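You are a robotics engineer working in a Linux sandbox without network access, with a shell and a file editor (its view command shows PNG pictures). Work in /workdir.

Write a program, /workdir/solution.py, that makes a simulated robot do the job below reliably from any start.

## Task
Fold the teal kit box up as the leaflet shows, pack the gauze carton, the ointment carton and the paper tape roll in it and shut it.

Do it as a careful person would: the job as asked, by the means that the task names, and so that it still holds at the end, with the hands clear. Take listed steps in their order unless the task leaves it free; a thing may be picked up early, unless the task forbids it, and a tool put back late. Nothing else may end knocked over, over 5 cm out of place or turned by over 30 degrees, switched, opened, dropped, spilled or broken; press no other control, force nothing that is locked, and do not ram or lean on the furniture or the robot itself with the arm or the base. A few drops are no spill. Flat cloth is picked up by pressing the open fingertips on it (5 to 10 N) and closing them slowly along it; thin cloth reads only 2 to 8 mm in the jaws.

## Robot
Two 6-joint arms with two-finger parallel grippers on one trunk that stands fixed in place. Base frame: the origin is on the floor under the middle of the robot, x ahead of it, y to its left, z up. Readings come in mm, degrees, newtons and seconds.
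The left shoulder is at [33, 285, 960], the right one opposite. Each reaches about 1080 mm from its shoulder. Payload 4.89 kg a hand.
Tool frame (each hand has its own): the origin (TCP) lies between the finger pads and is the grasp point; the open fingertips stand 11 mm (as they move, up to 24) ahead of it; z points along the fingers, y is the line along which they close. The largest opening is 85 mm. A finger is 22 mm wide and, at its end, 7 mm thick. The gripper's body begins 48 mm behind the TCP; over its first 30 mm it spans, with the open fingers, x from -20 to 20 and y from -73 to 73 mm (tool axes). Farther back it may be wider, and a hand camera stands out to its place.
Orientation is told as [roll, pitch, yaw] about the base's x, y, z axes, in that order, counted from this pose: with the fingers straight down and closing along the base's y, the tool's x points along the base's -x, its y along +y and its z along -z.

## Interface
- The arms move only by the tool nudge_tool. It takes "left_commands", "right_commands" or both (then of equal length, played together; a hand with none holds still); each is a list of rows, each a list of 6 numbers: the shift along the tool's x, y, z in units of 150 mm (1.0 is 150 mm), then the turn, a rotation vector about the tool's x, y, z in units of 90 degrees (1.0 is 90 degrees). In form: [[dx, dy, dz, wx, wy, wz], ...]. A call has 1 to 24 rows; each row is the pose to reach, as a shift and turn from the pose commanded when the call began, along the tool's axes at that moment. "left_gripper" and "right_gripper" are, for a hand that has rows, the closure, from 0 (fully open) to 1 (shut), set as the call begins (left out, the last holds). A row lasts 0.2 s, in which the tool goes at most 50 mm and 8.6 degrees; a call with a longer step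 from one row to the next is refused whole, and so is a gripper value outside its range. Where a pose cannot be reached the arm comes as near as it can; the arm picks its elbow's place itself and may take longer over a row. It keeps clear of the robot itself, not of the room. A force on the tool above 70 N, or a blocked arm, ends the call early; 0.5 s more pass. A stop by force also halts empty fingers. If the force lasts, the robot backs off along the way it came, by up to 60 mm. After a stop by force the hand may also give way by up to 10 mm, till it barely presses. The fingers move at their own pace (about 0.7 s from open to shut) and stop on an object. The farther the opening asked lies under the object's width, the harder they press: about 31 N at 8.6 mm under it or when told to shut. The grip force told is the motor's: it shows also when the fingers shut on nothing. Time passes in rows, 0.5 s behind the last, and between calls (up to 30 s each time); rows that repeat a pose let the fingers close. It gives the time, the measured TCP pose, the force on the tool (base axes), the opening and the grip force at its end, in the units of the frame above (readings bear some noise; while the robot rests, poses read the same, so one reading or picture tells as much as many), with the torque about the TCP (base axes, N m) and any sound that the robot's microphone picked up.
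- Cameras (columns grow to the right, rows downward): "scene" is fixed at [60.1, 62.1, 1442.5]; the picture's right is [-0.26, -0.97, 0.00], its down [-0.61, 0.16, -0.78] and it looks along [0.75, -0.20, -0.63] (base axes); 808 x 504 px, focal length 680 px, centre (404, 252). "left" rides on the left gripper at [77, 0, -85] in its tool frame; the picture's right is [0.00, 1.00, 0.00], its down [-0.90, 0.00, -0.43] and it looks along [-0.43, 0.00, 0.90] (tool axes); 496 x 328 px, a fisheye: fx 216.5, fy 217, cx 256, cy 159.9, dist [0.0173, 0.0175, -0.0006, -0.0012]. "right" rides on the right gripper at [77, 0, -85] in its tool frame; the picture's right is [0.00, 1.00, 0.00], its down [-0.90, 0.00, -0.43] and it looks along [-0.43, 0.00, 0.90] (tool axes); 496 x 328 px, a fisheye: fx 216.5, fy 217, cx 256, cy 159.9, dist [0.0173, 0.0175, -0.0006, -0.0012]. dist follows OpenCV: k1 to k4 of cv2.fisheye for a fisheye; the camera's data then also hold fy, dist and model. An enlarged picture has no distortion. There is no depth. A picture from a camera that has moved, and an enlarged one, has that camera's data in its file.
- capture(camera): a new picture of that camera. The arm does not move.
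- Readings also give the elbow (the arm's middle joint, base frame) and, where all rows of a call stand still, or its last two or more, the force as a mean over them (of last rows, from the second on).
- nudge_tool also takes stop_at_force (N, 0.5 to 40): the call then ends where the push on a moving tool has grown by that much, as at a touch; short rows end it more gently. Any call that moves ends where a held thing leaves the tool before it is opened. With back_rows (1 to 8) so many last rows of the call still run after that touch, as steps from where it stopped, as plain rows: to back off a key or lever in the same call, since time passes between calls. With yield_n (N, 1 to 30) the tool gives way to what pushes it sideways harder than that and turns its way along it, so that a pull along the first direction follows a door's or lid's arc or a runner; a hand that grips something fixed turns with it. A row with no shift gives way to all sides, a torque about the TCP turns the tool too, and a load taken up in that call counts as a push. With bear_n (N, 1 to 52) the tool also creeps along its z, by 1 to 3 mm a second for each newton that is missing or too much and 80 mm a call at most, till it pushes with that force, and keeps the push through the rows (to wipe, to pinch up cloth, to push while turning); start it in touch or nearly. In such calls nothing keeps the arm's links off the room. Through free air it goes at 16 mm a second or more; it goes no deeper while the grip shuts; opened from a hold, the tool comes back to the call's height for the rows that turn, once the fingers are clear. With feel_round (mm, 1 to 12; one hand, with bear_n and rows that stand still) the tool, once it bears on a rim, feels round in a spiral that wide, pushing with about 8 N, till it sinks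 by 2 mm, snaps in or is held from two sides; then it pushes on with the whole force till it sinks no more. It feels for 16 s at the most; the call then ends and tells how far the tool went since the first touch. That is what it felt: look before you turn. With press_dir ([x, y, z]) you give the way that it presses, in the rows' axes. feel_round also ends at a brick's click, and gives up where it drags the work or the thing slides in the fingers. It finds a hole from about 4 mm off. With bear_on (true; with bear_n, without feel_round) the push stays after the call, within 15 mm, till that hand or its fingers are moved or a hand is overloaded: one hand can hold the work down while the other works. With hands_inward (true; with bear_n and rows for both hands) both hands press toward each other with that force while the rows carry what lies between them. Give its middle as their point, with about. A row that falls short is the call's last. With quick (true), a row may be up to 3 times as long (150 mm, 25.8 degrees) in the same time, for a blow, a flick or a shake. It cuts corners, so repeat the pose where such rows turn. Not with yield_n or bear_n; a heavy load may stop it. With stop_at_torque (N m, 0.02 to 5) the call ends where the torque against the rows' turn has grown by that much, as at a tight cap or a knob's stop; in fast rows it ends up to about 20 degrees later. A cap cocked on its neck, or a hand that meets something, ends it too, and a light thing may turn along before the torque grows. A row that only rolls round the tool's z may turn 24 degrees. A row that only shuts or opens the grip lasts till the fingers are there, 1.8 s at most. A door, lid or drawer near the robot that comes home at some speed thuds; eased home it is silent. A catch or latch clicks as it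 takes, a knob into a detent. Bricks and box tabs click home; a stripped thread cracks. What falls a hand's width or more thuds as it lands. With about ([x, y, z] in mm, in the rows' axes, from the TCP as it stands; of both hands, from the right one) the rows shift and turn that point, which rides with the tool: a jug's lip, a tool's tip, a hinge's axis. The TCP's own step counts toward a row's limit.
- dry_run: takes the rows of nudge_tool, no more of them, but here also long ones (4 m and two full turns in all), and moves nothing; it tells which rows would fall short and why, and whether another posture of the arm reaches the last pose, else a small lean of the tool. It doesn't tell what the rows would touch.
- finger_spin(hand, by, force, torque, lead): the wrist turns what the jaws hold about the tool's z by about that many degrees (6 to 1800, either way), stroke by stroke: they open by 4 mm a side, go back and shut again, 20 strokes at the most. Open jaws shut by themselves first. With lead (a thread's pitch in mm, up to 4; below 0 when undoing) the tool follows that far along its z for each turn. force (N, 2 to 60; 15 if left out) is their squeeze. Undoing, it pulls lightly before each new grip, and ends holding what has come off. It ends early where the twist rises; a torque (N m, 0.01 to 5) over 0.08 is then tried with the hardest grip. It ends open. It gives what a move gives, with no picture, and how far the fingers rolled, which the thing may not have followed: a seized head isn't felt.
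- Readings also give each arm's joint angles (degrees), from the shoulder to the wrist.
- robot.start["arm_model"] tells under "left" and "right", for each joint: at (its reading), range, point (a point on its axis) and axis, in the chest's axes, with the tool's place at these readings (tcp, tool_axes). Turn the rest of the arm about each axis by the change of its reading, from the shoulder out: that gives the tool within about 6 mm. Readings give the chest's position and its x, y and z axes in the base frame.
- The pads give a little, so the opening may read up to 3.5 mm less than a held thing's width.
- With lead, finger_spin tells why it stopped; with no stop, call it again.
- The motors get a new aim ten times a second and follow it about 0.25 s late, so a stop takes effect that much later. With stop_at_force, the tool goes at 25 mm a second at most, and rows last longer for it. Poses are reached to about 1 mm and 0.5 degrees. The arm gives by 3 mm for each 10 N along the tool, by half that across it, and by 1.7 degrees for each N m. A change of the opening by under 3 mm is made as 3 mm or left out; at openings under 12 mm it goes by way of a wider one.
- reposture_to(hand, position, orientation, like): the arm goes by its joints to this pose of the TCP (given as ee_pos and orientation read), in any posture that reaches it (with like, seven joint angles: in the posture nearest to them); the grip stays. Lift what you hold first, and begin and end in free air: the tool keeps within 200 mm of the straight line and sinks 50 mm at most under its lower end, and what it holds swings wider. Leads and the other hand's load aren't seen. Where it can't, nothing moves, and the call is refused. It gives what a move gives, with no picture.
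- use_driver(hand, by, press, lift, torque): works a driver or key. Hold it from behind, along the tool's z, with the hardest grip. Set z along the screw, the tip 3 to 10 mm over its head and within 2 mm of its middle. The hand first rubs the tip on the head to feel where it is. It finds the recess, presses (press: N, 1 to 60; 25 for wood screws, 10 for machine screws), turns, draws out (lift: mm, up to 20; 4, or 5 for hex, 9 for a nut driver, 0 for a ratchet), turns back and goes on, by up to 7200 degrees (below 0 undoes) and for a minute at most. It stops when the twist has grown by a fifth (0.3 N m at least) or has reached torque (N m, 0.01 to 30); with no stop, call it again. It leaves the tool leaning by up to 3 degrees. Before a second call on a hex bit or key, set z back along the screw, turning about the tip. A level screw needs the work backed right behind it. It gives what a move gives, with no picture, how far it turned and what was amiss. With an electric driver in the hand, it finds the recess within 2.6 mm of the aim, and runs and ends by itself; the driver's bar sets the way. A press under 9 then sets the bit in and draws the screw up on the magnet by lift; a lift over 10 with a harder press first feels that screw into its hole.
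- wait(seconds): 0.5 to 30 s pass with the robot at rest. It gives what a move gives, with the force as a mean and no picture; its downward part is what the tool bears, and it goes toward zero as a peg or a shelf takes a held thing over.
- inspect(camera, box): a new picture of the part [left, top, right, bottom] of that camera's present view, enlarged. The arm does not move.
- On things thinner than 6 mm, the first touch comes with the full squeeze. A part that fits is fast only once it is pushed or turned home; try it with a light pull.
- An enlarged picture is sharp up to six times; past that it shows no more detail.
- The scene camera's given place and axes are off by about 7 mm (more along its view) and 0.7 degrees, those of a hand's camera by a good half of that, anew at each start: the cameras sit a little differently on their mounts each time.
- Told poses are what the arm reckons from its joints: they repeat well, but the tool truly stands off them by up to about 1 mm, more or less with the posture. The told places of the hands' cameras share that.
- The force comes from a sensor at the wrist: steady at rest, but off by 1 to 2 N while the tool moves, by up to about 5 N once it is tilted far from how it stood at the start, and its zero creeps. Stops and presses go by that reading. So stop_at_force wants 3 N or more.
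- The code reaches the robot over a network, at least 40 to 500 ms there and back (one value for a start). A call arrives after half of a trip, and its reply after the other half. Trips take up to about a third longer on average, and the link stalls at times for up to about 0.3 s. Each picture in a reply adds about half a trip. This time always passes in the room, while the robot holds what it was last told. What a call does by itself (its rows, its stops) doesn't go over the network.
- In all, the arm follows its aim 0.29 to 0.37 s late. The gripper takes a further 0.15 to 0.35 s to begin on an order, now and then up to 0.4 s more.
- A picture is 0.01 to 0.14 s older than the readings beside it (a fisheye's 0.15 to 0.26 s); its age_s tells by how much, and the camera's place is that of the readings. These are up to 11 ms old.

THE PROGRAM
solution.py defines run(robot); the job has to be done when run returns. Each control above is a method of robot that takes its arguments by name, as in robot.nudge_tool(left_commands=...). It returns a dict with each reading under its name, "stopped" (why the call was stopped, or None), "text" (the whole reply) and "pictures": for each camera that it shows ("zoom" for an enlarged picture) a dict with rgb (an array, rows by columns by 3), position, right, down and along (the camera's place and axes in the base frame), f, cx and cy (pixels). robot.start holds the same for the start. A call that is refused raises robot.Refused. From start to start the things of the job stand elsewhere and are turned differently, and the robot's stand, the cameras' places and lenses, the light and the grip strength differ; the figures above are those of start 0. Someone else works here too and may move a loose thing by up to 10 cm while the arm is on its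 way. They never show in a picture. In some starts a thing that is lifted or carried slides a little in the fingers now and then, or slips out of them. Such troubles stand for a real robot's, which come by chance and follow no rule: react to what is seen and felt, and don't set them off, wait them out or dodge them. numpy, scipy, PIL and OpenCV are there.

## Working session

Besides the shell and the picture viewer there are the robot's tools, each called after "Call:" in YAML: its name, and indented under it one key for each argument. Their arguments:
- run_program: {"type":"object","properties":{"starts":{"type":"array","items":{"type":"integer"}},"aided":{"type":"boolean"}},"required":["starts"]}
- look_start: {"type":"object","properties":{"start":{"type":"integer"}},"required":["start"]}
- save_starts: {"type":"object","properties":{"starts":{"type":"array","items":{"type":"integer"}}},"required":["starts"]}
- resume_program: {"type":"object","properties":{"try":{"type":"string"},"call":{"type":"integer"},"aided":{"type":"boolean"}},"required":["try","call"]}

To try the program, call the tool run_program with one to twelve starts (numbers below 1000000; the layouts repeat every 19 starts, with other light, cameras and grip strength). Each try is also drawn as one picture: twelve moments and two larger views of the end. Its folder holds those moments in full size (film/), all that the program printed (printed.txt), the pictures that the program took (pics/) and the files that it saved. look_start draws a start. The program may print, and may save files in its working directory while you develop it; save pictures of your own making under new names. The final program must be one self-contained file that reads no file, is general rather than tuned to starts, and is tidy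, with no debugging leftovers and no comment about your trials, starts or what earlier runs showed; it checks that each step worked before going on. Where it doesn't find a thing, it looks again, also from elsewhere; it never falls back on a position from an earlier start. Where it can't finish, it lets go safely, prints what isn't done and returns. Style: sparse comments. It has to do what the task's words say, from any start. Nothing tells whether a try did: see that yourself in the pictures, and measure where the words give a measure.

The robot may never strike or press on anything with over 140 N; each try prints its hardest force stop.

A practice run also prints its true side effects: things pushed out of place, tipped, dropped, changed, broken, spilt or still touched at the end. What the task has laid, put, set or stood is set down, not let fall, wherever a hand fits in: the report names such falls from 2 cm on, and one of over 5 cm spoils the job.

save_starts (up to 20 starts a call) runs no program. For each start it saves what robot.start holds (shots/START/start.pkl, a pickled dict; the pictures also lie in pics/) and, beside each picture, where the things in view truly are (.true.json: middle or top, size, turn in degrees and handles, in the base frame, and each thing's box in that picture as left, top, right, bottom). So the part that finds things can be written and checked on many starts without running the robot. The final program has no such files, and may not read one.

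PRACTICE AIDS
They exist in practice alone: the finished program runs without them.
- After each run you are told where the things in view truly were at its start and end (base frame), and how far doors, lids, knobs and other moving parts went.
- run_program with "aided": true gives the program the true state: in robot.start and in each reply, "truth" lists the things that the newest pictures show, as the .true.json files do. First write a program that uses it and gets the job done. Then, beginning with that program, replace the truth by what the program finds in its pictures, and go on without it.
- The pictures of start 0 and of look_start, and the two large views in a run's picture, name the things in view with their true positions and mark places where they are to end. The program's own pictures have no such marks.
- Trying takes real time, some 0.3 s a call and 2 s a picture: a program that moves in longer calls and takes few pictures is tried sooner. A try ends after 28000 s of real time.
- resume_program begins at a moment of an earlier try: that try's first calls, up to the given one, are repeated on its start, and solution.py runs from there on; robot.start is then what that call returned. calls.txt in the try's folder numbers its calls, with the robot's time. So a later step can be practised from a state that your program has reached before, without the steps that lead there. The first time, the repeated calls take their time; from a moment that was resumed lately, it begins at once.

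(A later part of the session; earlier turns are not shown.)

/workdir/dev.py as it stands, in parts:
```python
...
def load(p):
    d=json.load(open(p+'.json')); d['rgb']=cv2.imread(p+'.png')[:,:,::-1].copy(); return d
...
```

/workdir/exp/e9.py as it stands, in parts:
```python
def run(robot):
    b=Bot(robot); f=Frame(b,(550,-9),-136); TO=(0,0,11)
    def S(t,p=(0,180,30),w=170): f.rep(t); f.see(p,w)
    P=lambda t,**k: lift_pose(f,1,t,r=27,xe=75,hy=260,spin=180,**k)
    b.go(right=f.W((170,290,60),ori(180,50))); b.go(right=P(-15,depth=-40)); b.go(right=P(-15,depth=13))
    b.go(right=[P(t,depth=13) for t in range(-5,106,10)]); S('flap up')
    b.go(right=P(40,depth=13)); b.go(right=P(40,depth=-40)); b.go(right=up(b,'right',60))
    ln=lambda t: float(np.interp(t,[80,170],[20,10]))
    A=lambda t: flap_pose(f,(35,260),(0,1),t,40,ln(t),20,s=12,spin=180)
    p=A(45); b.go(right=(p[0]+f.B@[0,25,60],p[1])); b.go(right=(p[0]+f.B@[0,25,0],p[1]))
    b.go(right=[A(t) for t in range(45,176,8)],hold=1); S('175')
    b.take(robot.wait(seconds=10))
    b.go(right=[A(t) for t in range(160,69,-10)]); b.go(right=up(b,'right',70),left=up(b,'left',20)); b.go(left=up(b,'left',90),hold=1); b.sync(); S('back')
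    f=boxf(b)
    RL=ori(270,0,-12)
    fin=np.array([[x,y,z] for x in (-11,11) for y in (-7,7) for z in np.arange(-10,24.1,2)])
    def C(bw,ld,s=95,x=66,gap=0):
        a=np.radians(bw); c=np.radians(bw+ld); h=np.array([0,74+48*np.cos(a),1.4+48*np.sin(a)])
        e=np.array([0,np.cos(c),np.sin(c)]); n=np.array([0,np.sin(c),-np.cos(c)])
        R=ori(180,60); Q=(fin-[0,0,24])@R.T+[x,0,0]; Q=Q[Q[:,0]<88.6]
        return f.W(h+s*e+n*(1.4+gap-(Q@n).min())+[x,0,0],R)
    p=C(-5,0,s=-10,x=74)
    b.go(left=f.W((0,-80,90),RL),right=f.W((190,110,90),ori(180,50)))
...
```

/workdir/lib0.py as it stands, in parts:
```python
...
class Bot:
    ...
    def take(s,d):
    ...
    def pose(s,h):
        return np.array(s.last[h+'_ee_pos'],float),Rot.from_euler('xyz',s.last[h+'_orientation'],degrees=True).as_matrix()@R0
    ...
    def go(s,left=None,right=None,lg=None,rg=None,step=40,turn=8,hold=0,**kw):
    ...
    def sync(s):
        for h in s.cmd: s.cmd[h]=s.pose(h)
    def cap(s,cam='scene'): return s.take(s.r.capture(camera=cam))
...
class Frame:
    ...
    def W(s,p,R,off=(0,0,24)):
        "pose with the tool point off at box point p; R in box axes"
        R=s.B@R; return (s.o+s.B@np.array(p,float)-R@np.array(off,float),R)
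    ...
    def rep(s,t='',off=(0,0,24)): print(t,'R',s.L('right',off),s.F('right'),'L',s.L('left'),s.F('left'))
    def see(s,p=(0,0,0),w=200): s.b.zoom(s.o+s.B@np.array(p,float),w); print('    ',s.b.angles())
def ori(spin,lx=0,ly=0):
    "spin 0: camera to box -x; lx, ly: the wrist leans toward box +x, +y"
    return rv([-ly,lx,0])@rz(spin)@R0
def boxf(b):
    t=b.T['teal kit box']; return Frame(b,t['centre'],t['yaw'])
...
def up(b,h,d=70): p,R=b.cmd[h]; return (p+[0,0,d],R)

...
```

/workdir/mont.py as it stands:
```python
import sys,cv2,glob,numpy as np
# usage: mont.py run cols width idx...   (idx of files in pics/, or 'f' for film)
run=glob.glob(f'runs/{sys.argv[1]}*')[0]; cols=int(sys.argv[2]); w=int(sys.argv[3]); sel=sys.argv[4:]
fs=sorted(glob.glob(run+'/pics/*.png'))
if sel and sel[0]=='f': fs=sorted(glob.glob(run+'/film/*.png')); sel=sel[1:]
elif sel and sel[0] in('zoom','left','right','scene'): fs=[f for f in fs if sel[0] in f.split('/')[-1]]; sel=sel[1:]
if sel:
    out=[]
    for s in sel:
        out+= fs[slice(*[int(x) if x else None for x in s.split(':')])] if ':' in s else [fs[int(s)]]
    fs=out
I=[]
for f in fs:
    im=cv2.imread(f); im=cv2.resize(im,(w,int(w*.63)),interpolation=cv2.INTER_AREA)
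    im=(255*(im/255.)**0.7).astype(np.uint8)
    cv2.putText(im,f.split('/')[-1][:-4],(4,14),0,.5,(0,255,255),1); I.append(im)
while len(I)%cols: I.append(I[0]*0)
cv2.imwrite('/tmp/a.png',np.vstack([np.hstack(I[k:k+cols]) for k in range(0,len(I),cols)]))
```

View /tmp/a.png

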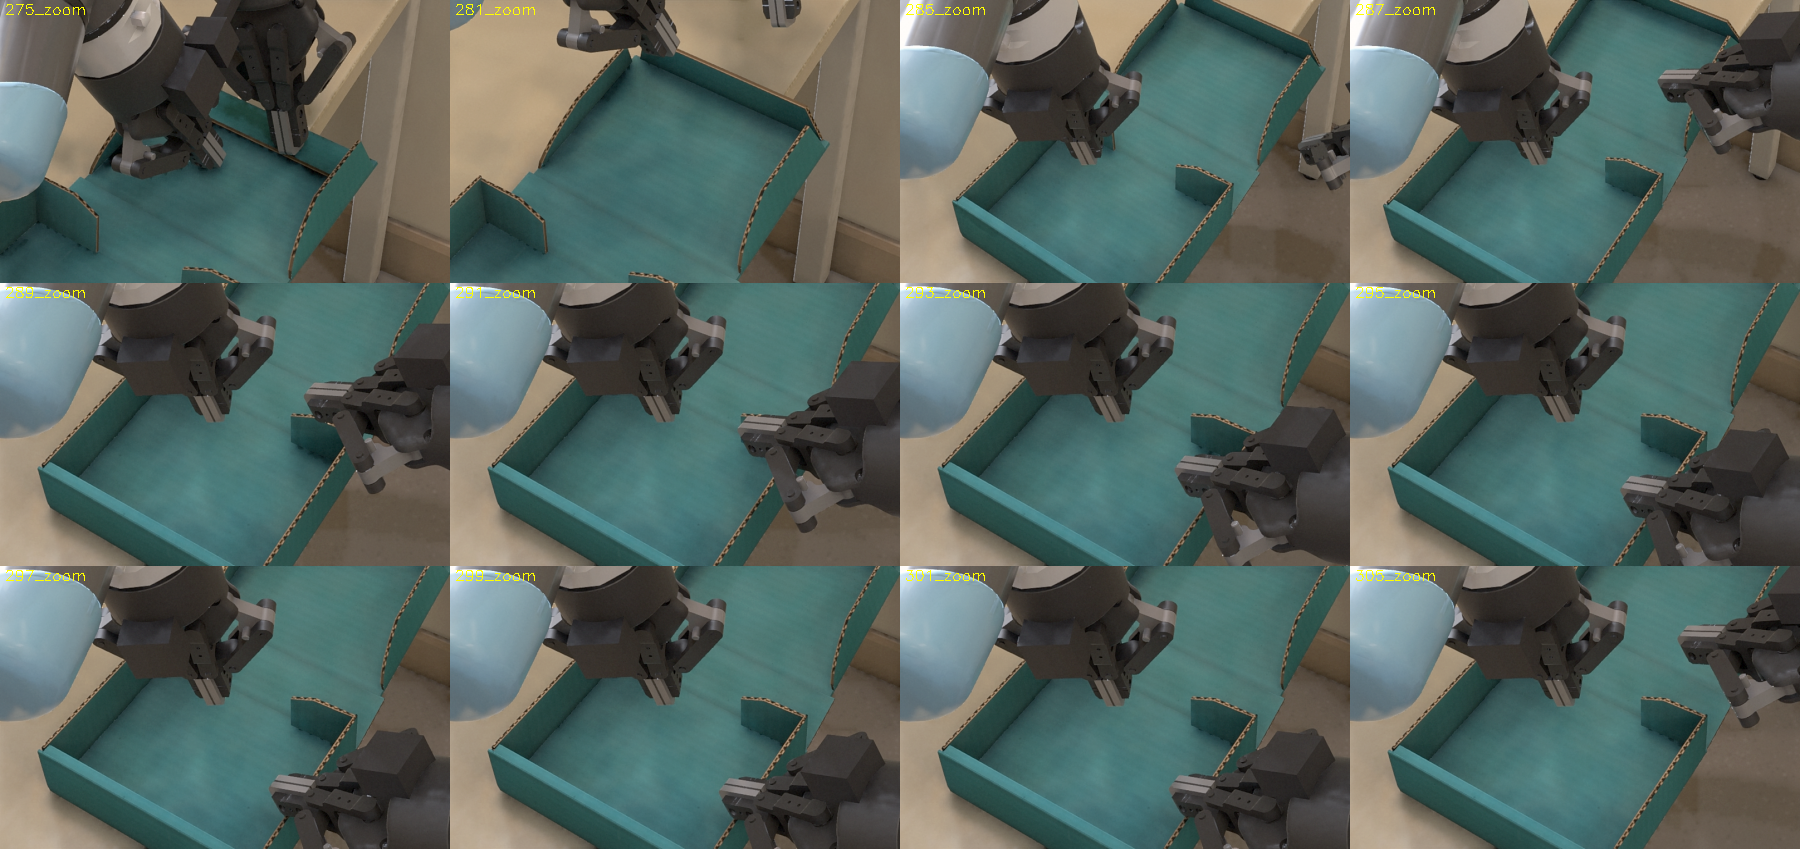

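```bash
cd /workdir; head -8 runs/026_start0/printed.txt | cut -c1-160; sed -n '223,246p' runs/026_start0/calls.txt | tr '\n' ';'; python3 - <<'EOF'
import pickle,numpy as np
for i in (0,2,5,13):
    d=pickle.load(open(f'shots/{i}/start.pkl','rb'))
    if i==0: print(d['arm_model']['left']['range'],d['arm_model']['right']['range'])
    for h in ('left','right'): print(d[h+'_joint angles'],d[h+'_orientation'],d[h+'_ee_pos'],d[h+" joints allow a turn about the tool's z of"] if h+" joints allow a turn about the tool's z of" in d else '')
EOF
python3 - <<'EOF'
s=open('/workdir/exp/e9.py').read()
i=s.index("    P=lambda t,**k: lift_pose"); j=s.index("    f=boxf(b)\n")
s=s[:i]+"    b.go(left=up(b,'left',20),right=up(b,'right',10)); b.sync(); b.cap()\n"+s[j:]
s=s.replace("ori(270,0,-12)","ori(90,0,-12)")
open('/workdir/exp/e10.py','w').write(s)
EOF
cat lib0.py exp/e10.py > solution.py
```

```text
flap up R [ 64.8 265.9  23.7] [ 5.2  3.2 -1.8] L [-15.2 188.4   6. ] [-0.1 -7.3 14.5]
     bw=7 iw=92 lbe=90 llw=102 ls=89 lf=93 rbe=94 rlw=100 rs=89 wt=88 box [555.0, -1.0, 750.0] -139.0 t7
175 R [ 34.2 223.2  12.5] [-1.9  7.   9.6] L [-15.2 188.5   5.9] [ 0.1 -9.8 12.9]
     bw=7 iw=92 lbe=90 llw=102 ls=89 lf=167 rbe=94 rlw=100 rs=89 wt=88 box [555.0, -1.0, 750.0] -139.0 t7
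  off left 7.2 0.4 []
back R [ 34.9 282.1  93. ] [-1.8 -0.8 -0.5] L [-15.  189.8 116.7] [ 0.2 -0.3 -0.4]
     bw=7 iw=92 lbe=90 llw=102 ls=89 lf=100 rbe=94 rlw=100 rs=89 wt=88 box [555.0, 0.0, 741.0] -139.0 t0
  off left 83.9 29.8 ['left hand out of reach, approached as far as the arm can: row 11 (row 11: joint 6 at its end (1 is at the shoulder); short by 12.0 mm and
223 533.4 s nudge_tool;224 535.8 s nudge_tool;225 536.9 s nudge_tool;226 540.1 s nudge_tool;227 540.2 s capture;228 540.4 s inspect;229 542.4 s nudge_tool;230 544.5 s nudge_tool;231 545.7 s nudge_tool;232 549.9 s nudge_tool;233 551.1 s nudge_tool;234 555.5 s nudge_tool;235 555.6 s inspect;236 566.3 s wait;237 569.1 s nudge_tool;238 570.3 s nudge_tool;239 571.9 s nudge_tool;240 572.0 s inspect;241 575.1 s nudge_tool;242 576.1 s nudge_tool;243 577.2 s nudge_tool;244 577.3 s inspect;245 581.8 s nudge_tool;246 581.9 s inspect;[[-170.0, 170.0], [-95.0, 112.0], [0.0, 0.0], [2.0, 164.0], [-66.0, 273.0], [-170.0, 170.0], [-175.0, 175.0]] [[-170.0, 170.0], [-95.0, 112.0], [0.0, 0.0], [2.0, 164.0], [-66.0, 273.0], [-170.0, 170.0], [-175.0, 175.0]]
[11.2, 20.7, 0.0, 90.8, 111.6, 90.0, 11.1] [0.0, -0.1, 0.0] [637.7, 169.4, 972.0] 
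[-1.8, 18.1, 0.0, 92.3, 110.5, 90.0, -1.7] [0.0, -0.1, -0.1] [663.7, -305.6, 985.4] 
[-32.0, -23.4, 0.0, 117.7, 94.4, 89.9, -32.0] [0.0, -0.1, 0.0] [404.7, 477.3, 1078.2] 
[30.0, 23.0, 0.0, 74.4, 97.4, 90.0, 30.0] [0.0, -0.1, 0.0] [560.4, 23.6, 1059.1] 
[21.7, 28.6, 0.0, 75.7, 104.3, 90.0, 21.7] [0.0, 0.0, 0.1] [645.5, 43.2, 994.4] 
[-16.9, 15.9, 0.0, 97.4, 113.3, 90.0, -16.9] [0.0, 0.0, 0.0] [650.6, -459.2, 971.6] 
[16.0, 8.7, 0.0, 97.8, 106.5, 89.9, 15.9] [-0.1, 0.0, 0.0] [542.3, 142.1, 1026.9] 
[-7.4, 4.3, 0.0, 111.1, 115.4, 90.0, -7.4] [0.0, 0.0, 0.0] [559.2, -350.1, 973.9] 
```

Call:
resume_program:
  try: "026_start0"
  call: 240
  aided: true

```text
start 0: the program ran to its end; ended at 615 s after 26 calls; force stops 0; side effects: w kit lid is still touched; picture: runs/027_start0/film.png
truly, at the start (base frame, mm): teal kit box middle [728.0, -20.0, 741.0], turned -131.0 degrees; gauze carton middle [924.0, -357.0, 751.0], turned -38.0 degrees; teal kit box inside top [730.0, -21.0, 743.0], turned -131.0 degrees; ointment carton middle [1105.0, -297.0, 750.0], turned 153.0 degrees; paper tape roll middle [734.0, 243.0, 749.0], turned -72.0 degrees; teal kit box inner wall middle [613.0, 79.0, 741.0], turned to 0.0 degrees (shut 90.0, open 0.0); teal kit box left front ear middle [728.0, 132.0, 741.0], turned to -0.0 degrees (shut 90.0, open 0.0); teal kit box wall top middle [633.0, 62.0, 741.0], turned to -0.0 degrees (shut 90.0, open 0.0); teal kit box front wall middle [654.0, 44.0, 741.0], turned to -0.0 degrees (shut 90.0, open 0.0); teal kit box right back ear middle [727.0, -172.0, 741.0], turned to 0.0 degrees (shut 90.0, open 0.0); teal kit box right lid wing middle [807.0, -227.0, 741.0], turned to 0.0 degrees (shut 90.0, open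 0.0); teal kit box left side middle [804.0, 67.0, 741.0], turned to 0.0 degrees (shut 90.0, open 0.0); teal kit box right side middle [653.0, -108.0, 741.0], turned to 0.0 degrees (shut 90.0, open 0.0); teal kit box right front ear middle [577.0, -43.0, 741.0], turned to -0.0 degrees (shut 90.0, open 0.0); teal kit box back wall middle [803.0, -84.0, 741.0], turned to -0.0 degrees (shut 90.0, open 0.0); teal kit box lid middle [873.0, -145.0, 741.0], turned to 0.0 degrees (shut 90.0, open 0.0)
truly, at the end (base frame, mm): teal kit box middle [555.0, 1.0, 741.0], turned -140.0 degrees; gauze carton middle [924.0, -357.0, 751.0], turned -38.0 degrees; teal kit box inside top [556.0, 0.0, 743.0], turned -140.0 degrees; ointment carton middle [1105.0, -297.0, 750.0], turned 153.0 degrees; teal kit box right lid wing middle [519.0, -87.0, 837.0], turned to 100.4 degrees (shut 90.0, open 0.0); teal kit box wall top middle [509.0, 56.0, 790.0], turned to 87.6 degrees (shut 90.0, open 0.0); teal kit box lid flap middle [563.0, -8.0, 891.0], turned to 99.7 degrees (shut 90.0, open 0.0); teal kit box lid middle [595.0, -46.0, 844.0], turned to 58.1 degrees (shut 90.0, open 0.0); teal kit box front wall middle [507.0, 58.0, 766.0], turned to 89.4 degrees (shut 90.0, open 0.0); teal kit box inner wall middle [512.0, 53.0, 766.0], turned to 91.5 degrees (shut 90.0, open 0.0); teal kit box right back ear middle [551.0, -95.0, 766.0], turned to 89.0 degrees (shut 90.0, open 0.0); teal kit box right side middle [484.0, -57.0, 766.0], turned to 89.6 degrees (shut 90.0, open 0.0); teal kit box left lid wing middle [648.0, 20.0, 837.0], turned to 101.6 degrees (shut 90.0, open 0.0); teal kit box back wall middle [610.0, -64.0, 763.0], turned to 62.0 degrees (shut 90.0, open 0.0); teal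 kit box left side middle [625.0, 60.0, 766.0], turned to 89.5 degrees (shut 90.0, open 0.0); teal kit box left back ear middle [650.0, -12.0, 766.0], turned to 88.6 degrees (shut 90.0, open 0.0)
truly, parts that move: teal kit box inner wall turns from 90 (shut) to 0 (open) degrees: 0 at the start, 0 to 91.6 on the way, 91.5 at the end; teal kit box left front ear turns from 90 (shut) to 0 (open) degrees: -0 at the start, -0 to -0 on the way, -0 at the end; teal kit box wall top turns from 90 (shut) to 0 (open) degrees: -0 at the start, -0 to 87.6 on the way, 87.6 at the end; teal kit box front wall turns from 90 (shut) to 0 (open) degrees: -0 at the start, -0 to 90.5 on the way, 89.4 at the end; teal kit box right back ear turns from 90 (shut) to 0 (open) degrees: 0 at the start, 0 to 93.5 on the way, 89 at the end; teal kit box right lid wing turns from 90 (shut) to 0 (open) degrees: 0 at the start, 0 to 100.5 on the way, 100.4 at the end; teal kit box left side turns from 90 (shut) to 0 (open) degrees: 0 at the start, 0 to 89.5 on the way, 89.5 at the end; teal kit box right side turns from 90 (shut) to 0 (open) degrees: 0 at the start, 0 to 89.6 on the way, 89.6 at the end
hold R [ 74.3 109.4 -23.7] [ 4.9 -0.4  0.5] L [ -0.4 -79.1  49.4] [ 2.  -1.8 13.8]
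     bw=7 fw=90 iw=92 lbe=90 llw=102 ls=89 lf=100 rbe=94 rlw=100 rs=89 wt=88 box [555.0, 0.0, 741.0] -139.0 t0
bw90 R [ 66.9  82.8 144.5] [5.  1.1 0.3] L [ -0.7 -79.4  49.4] [ 0.9 -3.1 13.4]
     bw=86 fw=90 iw=92 lbe=90 llw=102 ls=89 lid=7 lf=100 rbe=93 rlw=100 rs=89 wt=88 box [557.0, 0.0, 745.0] -138.0 t3
40 R [ 66.9  23.6 130.8] [4.5 2.2 0.9] L [ -0.6 -79.5  49.4] [ 1.  -3.7 13.6]
     bw=91 fw=90 iw=92 lbe=90 llw=102 ls=89 lid=38 lf=100 rbe=93 rlw=100 rs=89 wt=88 box [557.0, 0.0, 746.0] -138.0 t3
55 R [ 66.9   4.2 114.6] [4.3 1.3 1.2] L [ -0.7 -78.8  49.4] [ 0.8 -1.6 13.3]
     bw=91 fw=89 iw=92 lbe=90 llw=102 ls=89 lid=55 lf=100 rbe=93 rlw=100 rs=89 wt=88 box [557.0, 0.0, 743.0] -138.0 t1
72 R [ 67.  -12.2  90.8] [4.6 0.7 1.4] L [ -0.5 -78.4  49.4] [ 0.7  0.  12.9]
     bw=91 fw=89 iw=92 lbe=90 llw=102 ls=89 lid=72 lf=100 rbe=93 rlw=100 rs=89 wt=88 box [557.0, 0.0, 742.0] -138.0 t1
82 R [ 66.7 -17.8  74.5] [4.6 0.3 1.1] L [ -0.4 -78.1  49.4] [ 0.8  0.3 12.9]
     bw=91 fw=89 iw=92 lbe=90 llw=102 ls=89 lid=82 lf=100 rbe=93 rlw=100 rs=89 wt=88 box [557.0, 0.0, 742.0] -138.0 t0
90 R [ 67.  -20.4  61. ] [ 4.3 -0.1  1.7] L [ -0.5 -78.1  49.4] [ 0.8  1.  12.8]
     bw=91 fw=89 iw=92 lbe=90 llw=102 ls=89 lid=90 lf=100 rbe=93 rlw=100 rs=89 wt=88 box [557.0, 0.0, 742.0] -138.0 t0
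press R [ 67.1 -20.6  56.7] [3.6 0.2 2.4] L [ -0.5 -77.9  49.4] [ 0.8  0.9 12.6]
     bw=91 fw=89 iw=92 lbe=90 llw=102 ls=90 lid=92 lf=100 rbe=93 rlw=100 rs=90 wt=88 box [557.0, 0.0, 742.0] -138.0 t0
free R [ 66.7 -10.4  93.9] [ 5.  -0.4  0.6] L [ -0.  -79.6 104. ] [ 0.2 -0.5  0.1]
     bw=85 fw=89 iw=92 lbe=90 llw=102 ls=90 lid=75 lf=100 rbe=89 rlw=100 rs=90 wt=88 box [557.0, 0.0, 741.0] -139.0 t0
later R [ 67.   52.3 142.3] [ 5.  -0.2  0.3] L [ -0.  -79.6 104. ] [ 0.1 -0.3 -0.4]
     bw=62 fw=89 iw=92 lbe=90 llw=102 ls=90 lid=58 lf=100 rbe=89 rlw=100 rs=90 wt=88 box [555.0, 1.0, 741.0] -140.0 t0
```

```bash
cd /workdir; tail -1 runs/027_start0/calls.txt; python3 mont.py 027 4 450 zoom -10:
```

```text
266 615.1 s inspect
```

View /tmp/a.png

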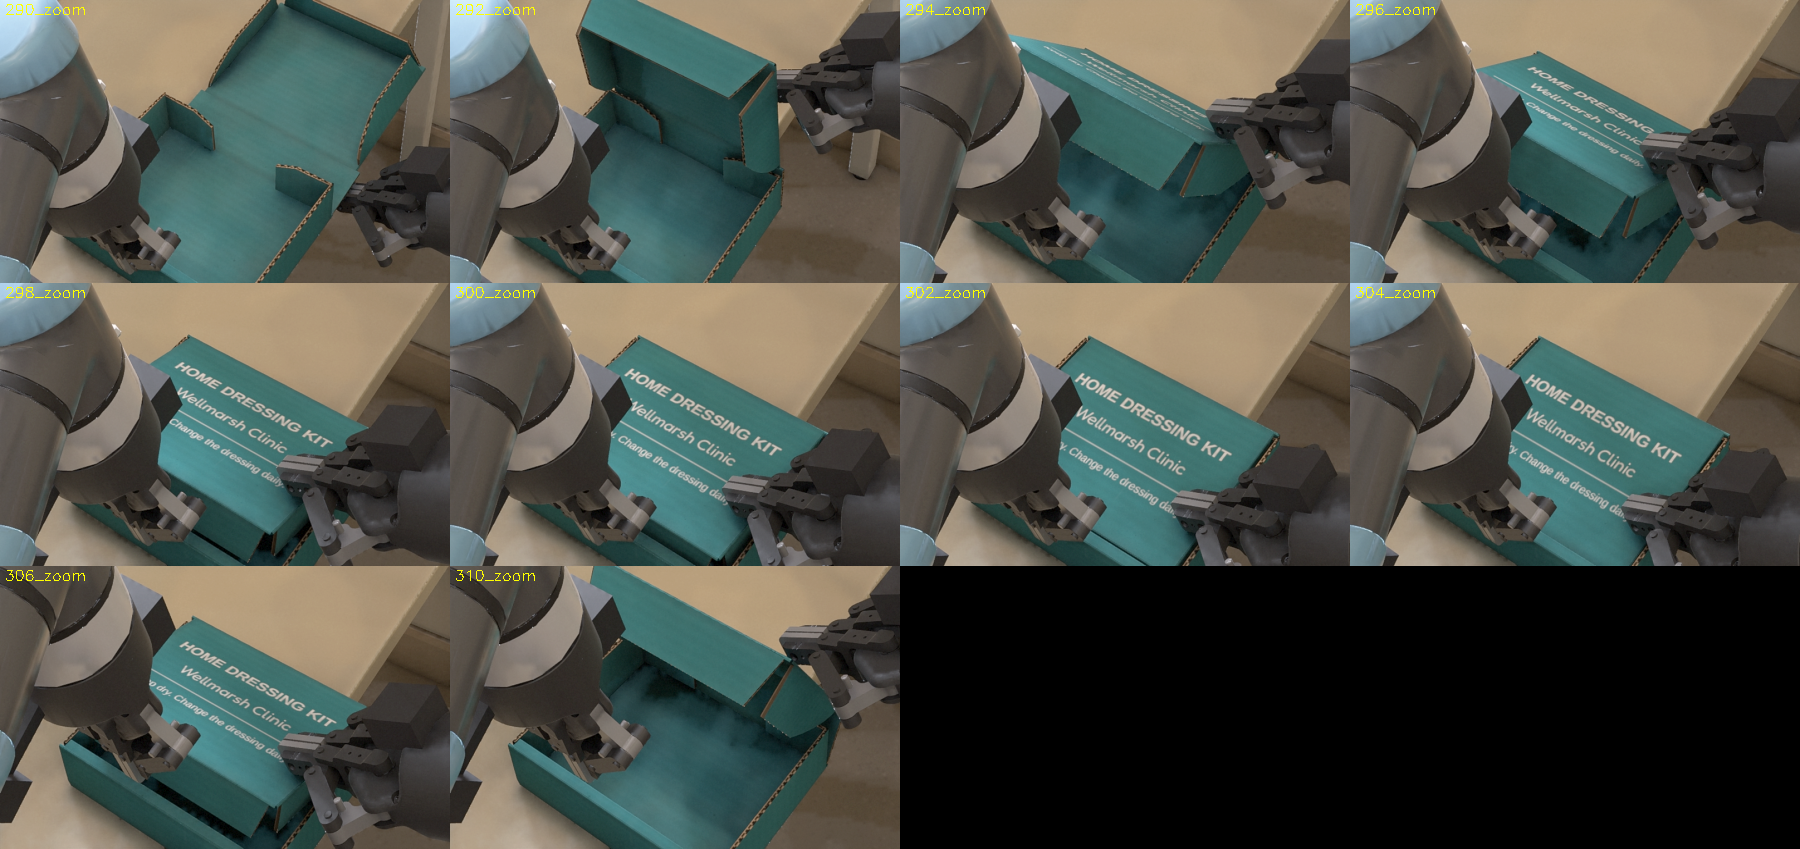

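```bash
cd /workdir; tail -9 runs/027_start0/calls.txt | tr '\n' ';'
cat > exp/e11.py <<'EOF'
def run(robot):
    b=Bot(robot); f=Frame(b,(557,0),-138)
    def S(t,p=(0,0,60),w=150): f.rep(t); f.see(p,w)
    RL=ori(90,0,-12)
    b.go(left=up(b,'left',25),hold=2); b.cmd['left']=b.pose('left')
    b.go(left=f.W((0,-48,62),RL)); b.go(left=f.W((0,-48,44),RL),step=3,hold=2); S('44')
    b.go(left=f.W((0,-48,39),RL),step=3,hold=2); S('39'); b.take(robot.wait(seconds=10))
    b.go(right=up(b,'right',90)); b.go(left=f.W((0,-48,62),RL),step=3); S('62'); b.go(left=f.W((0,-38,110),RL),step=6); S('110')
EOF
cat lib0.py exp/e11.py > solution.py
```

```text
258 598.1 s nudge_tool;259 598.2 s inspect;260 599.7 s nudge_tool;261 599.8 s inspect;262 603.0 s nudge_tool;263 603.1 s inspect;264 604.4 s nudge_tool;265 615.0 s wait;266 615.1 s inspect;
```

Call:
resume_program:
  try: "027_start0"
  call: 261
  aided: true

```text
start 0: the program ran to its end; ended at 624 s after 13 calls; force stops 0; side effects: w kit lid is still touched; picture: runs/028_start0/film.png
truly, at the start (base frame, mm): teal kit box middle [728.0, -20.0, 741.0], turned -131.0 degrees; gauze carton middle [924.0, -357.0, 751.0], turned -38.0 degrees; teal kit box inside top [730.0, -21.0, 743.0], turned -131.0 degrees; ointment carton middle [1105.0, -297.0, 750.0], turned 153.0 degrees; paper tape roll middle [734.0, 243.0, 749.0], turned -72.0 degrees; teal kit box inner wall middle [613.0, 79.0, 741.0], turned to 0.0 degrees (shut 90.0, open 0.0); teal kit box left front ear middle [728.0, 132.0, 741.0], turned to -0.0 degrees (shut 90.0, open 0.0); teal kit box wall top middle [633.0, 62.0, 741.0], turned to -0.0 degrees (shut 90.0, open 0.0); teal kit box front wall middle [654.0, 44.0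, 741.0], turned to -0.0 degrees (shut 90.0, open 0.0); teal kit box right back ear middle [727.0, -172.0, 741.0], turned to 0.0 degrees (shut 90.0, open 0.0); teal kit box right lid wing middle [807.0, -227.0, 741.0], turned to 0.0 degrees (shut 90.0, open 0.0); teal kit box left side middle [804.0, 67.0, 741.0], turned to 0.0 degrees (shut 90.0, open 0.0); teal kit box right side middle [653.0, -108.0, 741.0], turned to 0.0 degrees (shut 90.0, open 0.0); teal kit box right front ear middle [577.0, -43.0, 741.0], turned to -0.0 degrees (shut 90.0, open 0.0); teal kit box back wall middle [803.0, -84.0, 741.0], turned to -0.0 degrees (shut 90.0, open 0.0); teal kit box lid middle [873.0, -145.0, 741.0], turned to 0.0 degrees (shut 90.0, open 0.0)
truly, at the end (base frame, mm): teal kit box middle [557.0, 0.0, 741.0], turned -138.0 degrees; gauze carton middle [924.0, -357.0, 751.0], turned -38.0 degrees; teal kit box inside top [558.0, -2.0, 743.0], turned -138.0 degrees; ointment carton middle [1105.0, -297.0, 750.0], turned 153.0 degrees; teal kit box lid flap middle [523.0, 38.0, 829.0], turned to 99.7 degrees (shut 90.0, open 0.0); teal kit box lid middle [568.0, -12.0, 818.0], turned to 70.6 degrees (shut 90.0, open 0.0); teal kit box wall top middle [510.0, 53.0, 790.0], turned to 87.6 degrees (shut 90.0, open 0.0); teal kit box right lid wing middle [498.0, -60.0, 803.0], turned to 100.4 degrees (shut 90.0, open 0.0); teal kit box inner wall middle [512.0, 50.0, 766.0], turned to 91.5 degrees (shut 90.0, open 0.0); teal kit box front wall middle [508.0, 55.0, 766.0], turned to 89.4 degrees (shut 90.0, open 0.0); teal kit box left lid wing middle [623.0, 51.0, 804.0], turned to 101.6 degrees (shut 90.0, open 0.0); teal kit box right side middle [489.0, -61.0,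 766.0], turned to 89.7 degrees (shut 90.0, open 0.0); teal kit box left side middle [626.0, 60.0, 766.0], turned to 89.6 degrees (shut 90.0, open 0.0); teal kit box back wall middle [608.0, -58.0, 766.0], turned to 84.5 degrees (shut 90.0, open 0.0); teal kit box right back ear middle [556.0, -96.0, 766.0], turned to 89.2 degrees (shut 90.0, open 0.0); teal kit box left back ear middle [653.0, -11.0, 766.0], turned to 89.2 degrees (shut 90.0, open 0.0)
truly, parts that move: teal kit box inner wall turns from 90 (shut) to 0 (open) degrees: 0 at the start, 0 to 91.6 on the way, 91.5 at the end; teal kit box left front ear turns from 90 (shut) to 0 (open) degrees: -0 at the start, -0 to -0 on the way, -0 at the end; teal kit box wall top turns from 90 (shut) to 0 (open) degrees: -0 at the start, -0 to 87.6 on the way, 87.6 at the end; teal kit box front wall turns from 90 (shut) to 0 (open) degrees: -0 at the start, -0 to 90.5 on the way, 89.4 at the end; teal kit box right back ear turns from 90 (shut) to 0 (open) degrees: 0 at the start, 0 to 93.5 on the way, 89.2 at the end; teal kit box right lid wing turns from 90 (shut) to 0 (open) degrees: 0 at the start, 0 to 100.5 on the way, 100.4 at the end; teal kit box left side turns from 90 (shut) to 0 (open) degrees: 0 at the start, 0 to 89.6 on the way, 89.6 at the end; teal kit box right side turns from 90 (shut) to 0 (open) degrees: 0 at the start, 0 to 89.7 on the way, 89.7 at the end
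44 R [ 68.1 -22.9  56.4] [ 4.9 -0.2  0.5] L [ -0.3 -48.5  46.1] [ 0.5 -0.9  5.3]
     bw=90 fw=89 iw=92 llw=102 ls=90 lid=93 lf=100 rbe=93 rfe=90 rlw=100 rs=90 wt=88 box [557.0, 0.0, 741.0] -138.0 t0
39 R [ 68.2 -23.1  56.5] [ 4.7 -0.2  0.8] L [ -0.3 -48.4  45.7] [ 1.2 -3.1 16.3]
     bw=90 fw=89 iw=92 llw=102 ls=90 lid=93 lf=100 rbe=93 rfe=90 rlw=100 rs=90 wt=88 box [557.0, 0.0, 741.0] -138.0 t0
62 R [ 67.6 -23.9 146.2] [ 4.9 -0.1 -0.1] L [ -0.5 -48.4  62.1] [ 0.3 -0.4  0.3]
     bw=89 fw=89 iw=92 llw=102 ls=90 lid=88 lf=100 rbe=93 rfe=90 rlw=100 rs=90 wt=88 box [557.0, 0.0, 741.0] -138.0 t0
110 R [ 67.6 -24.  146.2] [ 4.7 -0.2 -0.1] L [ -0.3 -38.  110.7] [ 0.2 -0.6  0. ]
     bw=84 fw=89 iw=92 llw=102 ls=90 lid=71 lf=100 rbe=93 rfe=90 rlw=100 rs=90 wt=88 box [557.0, 0.0, 741.0] -138.0 t0
```

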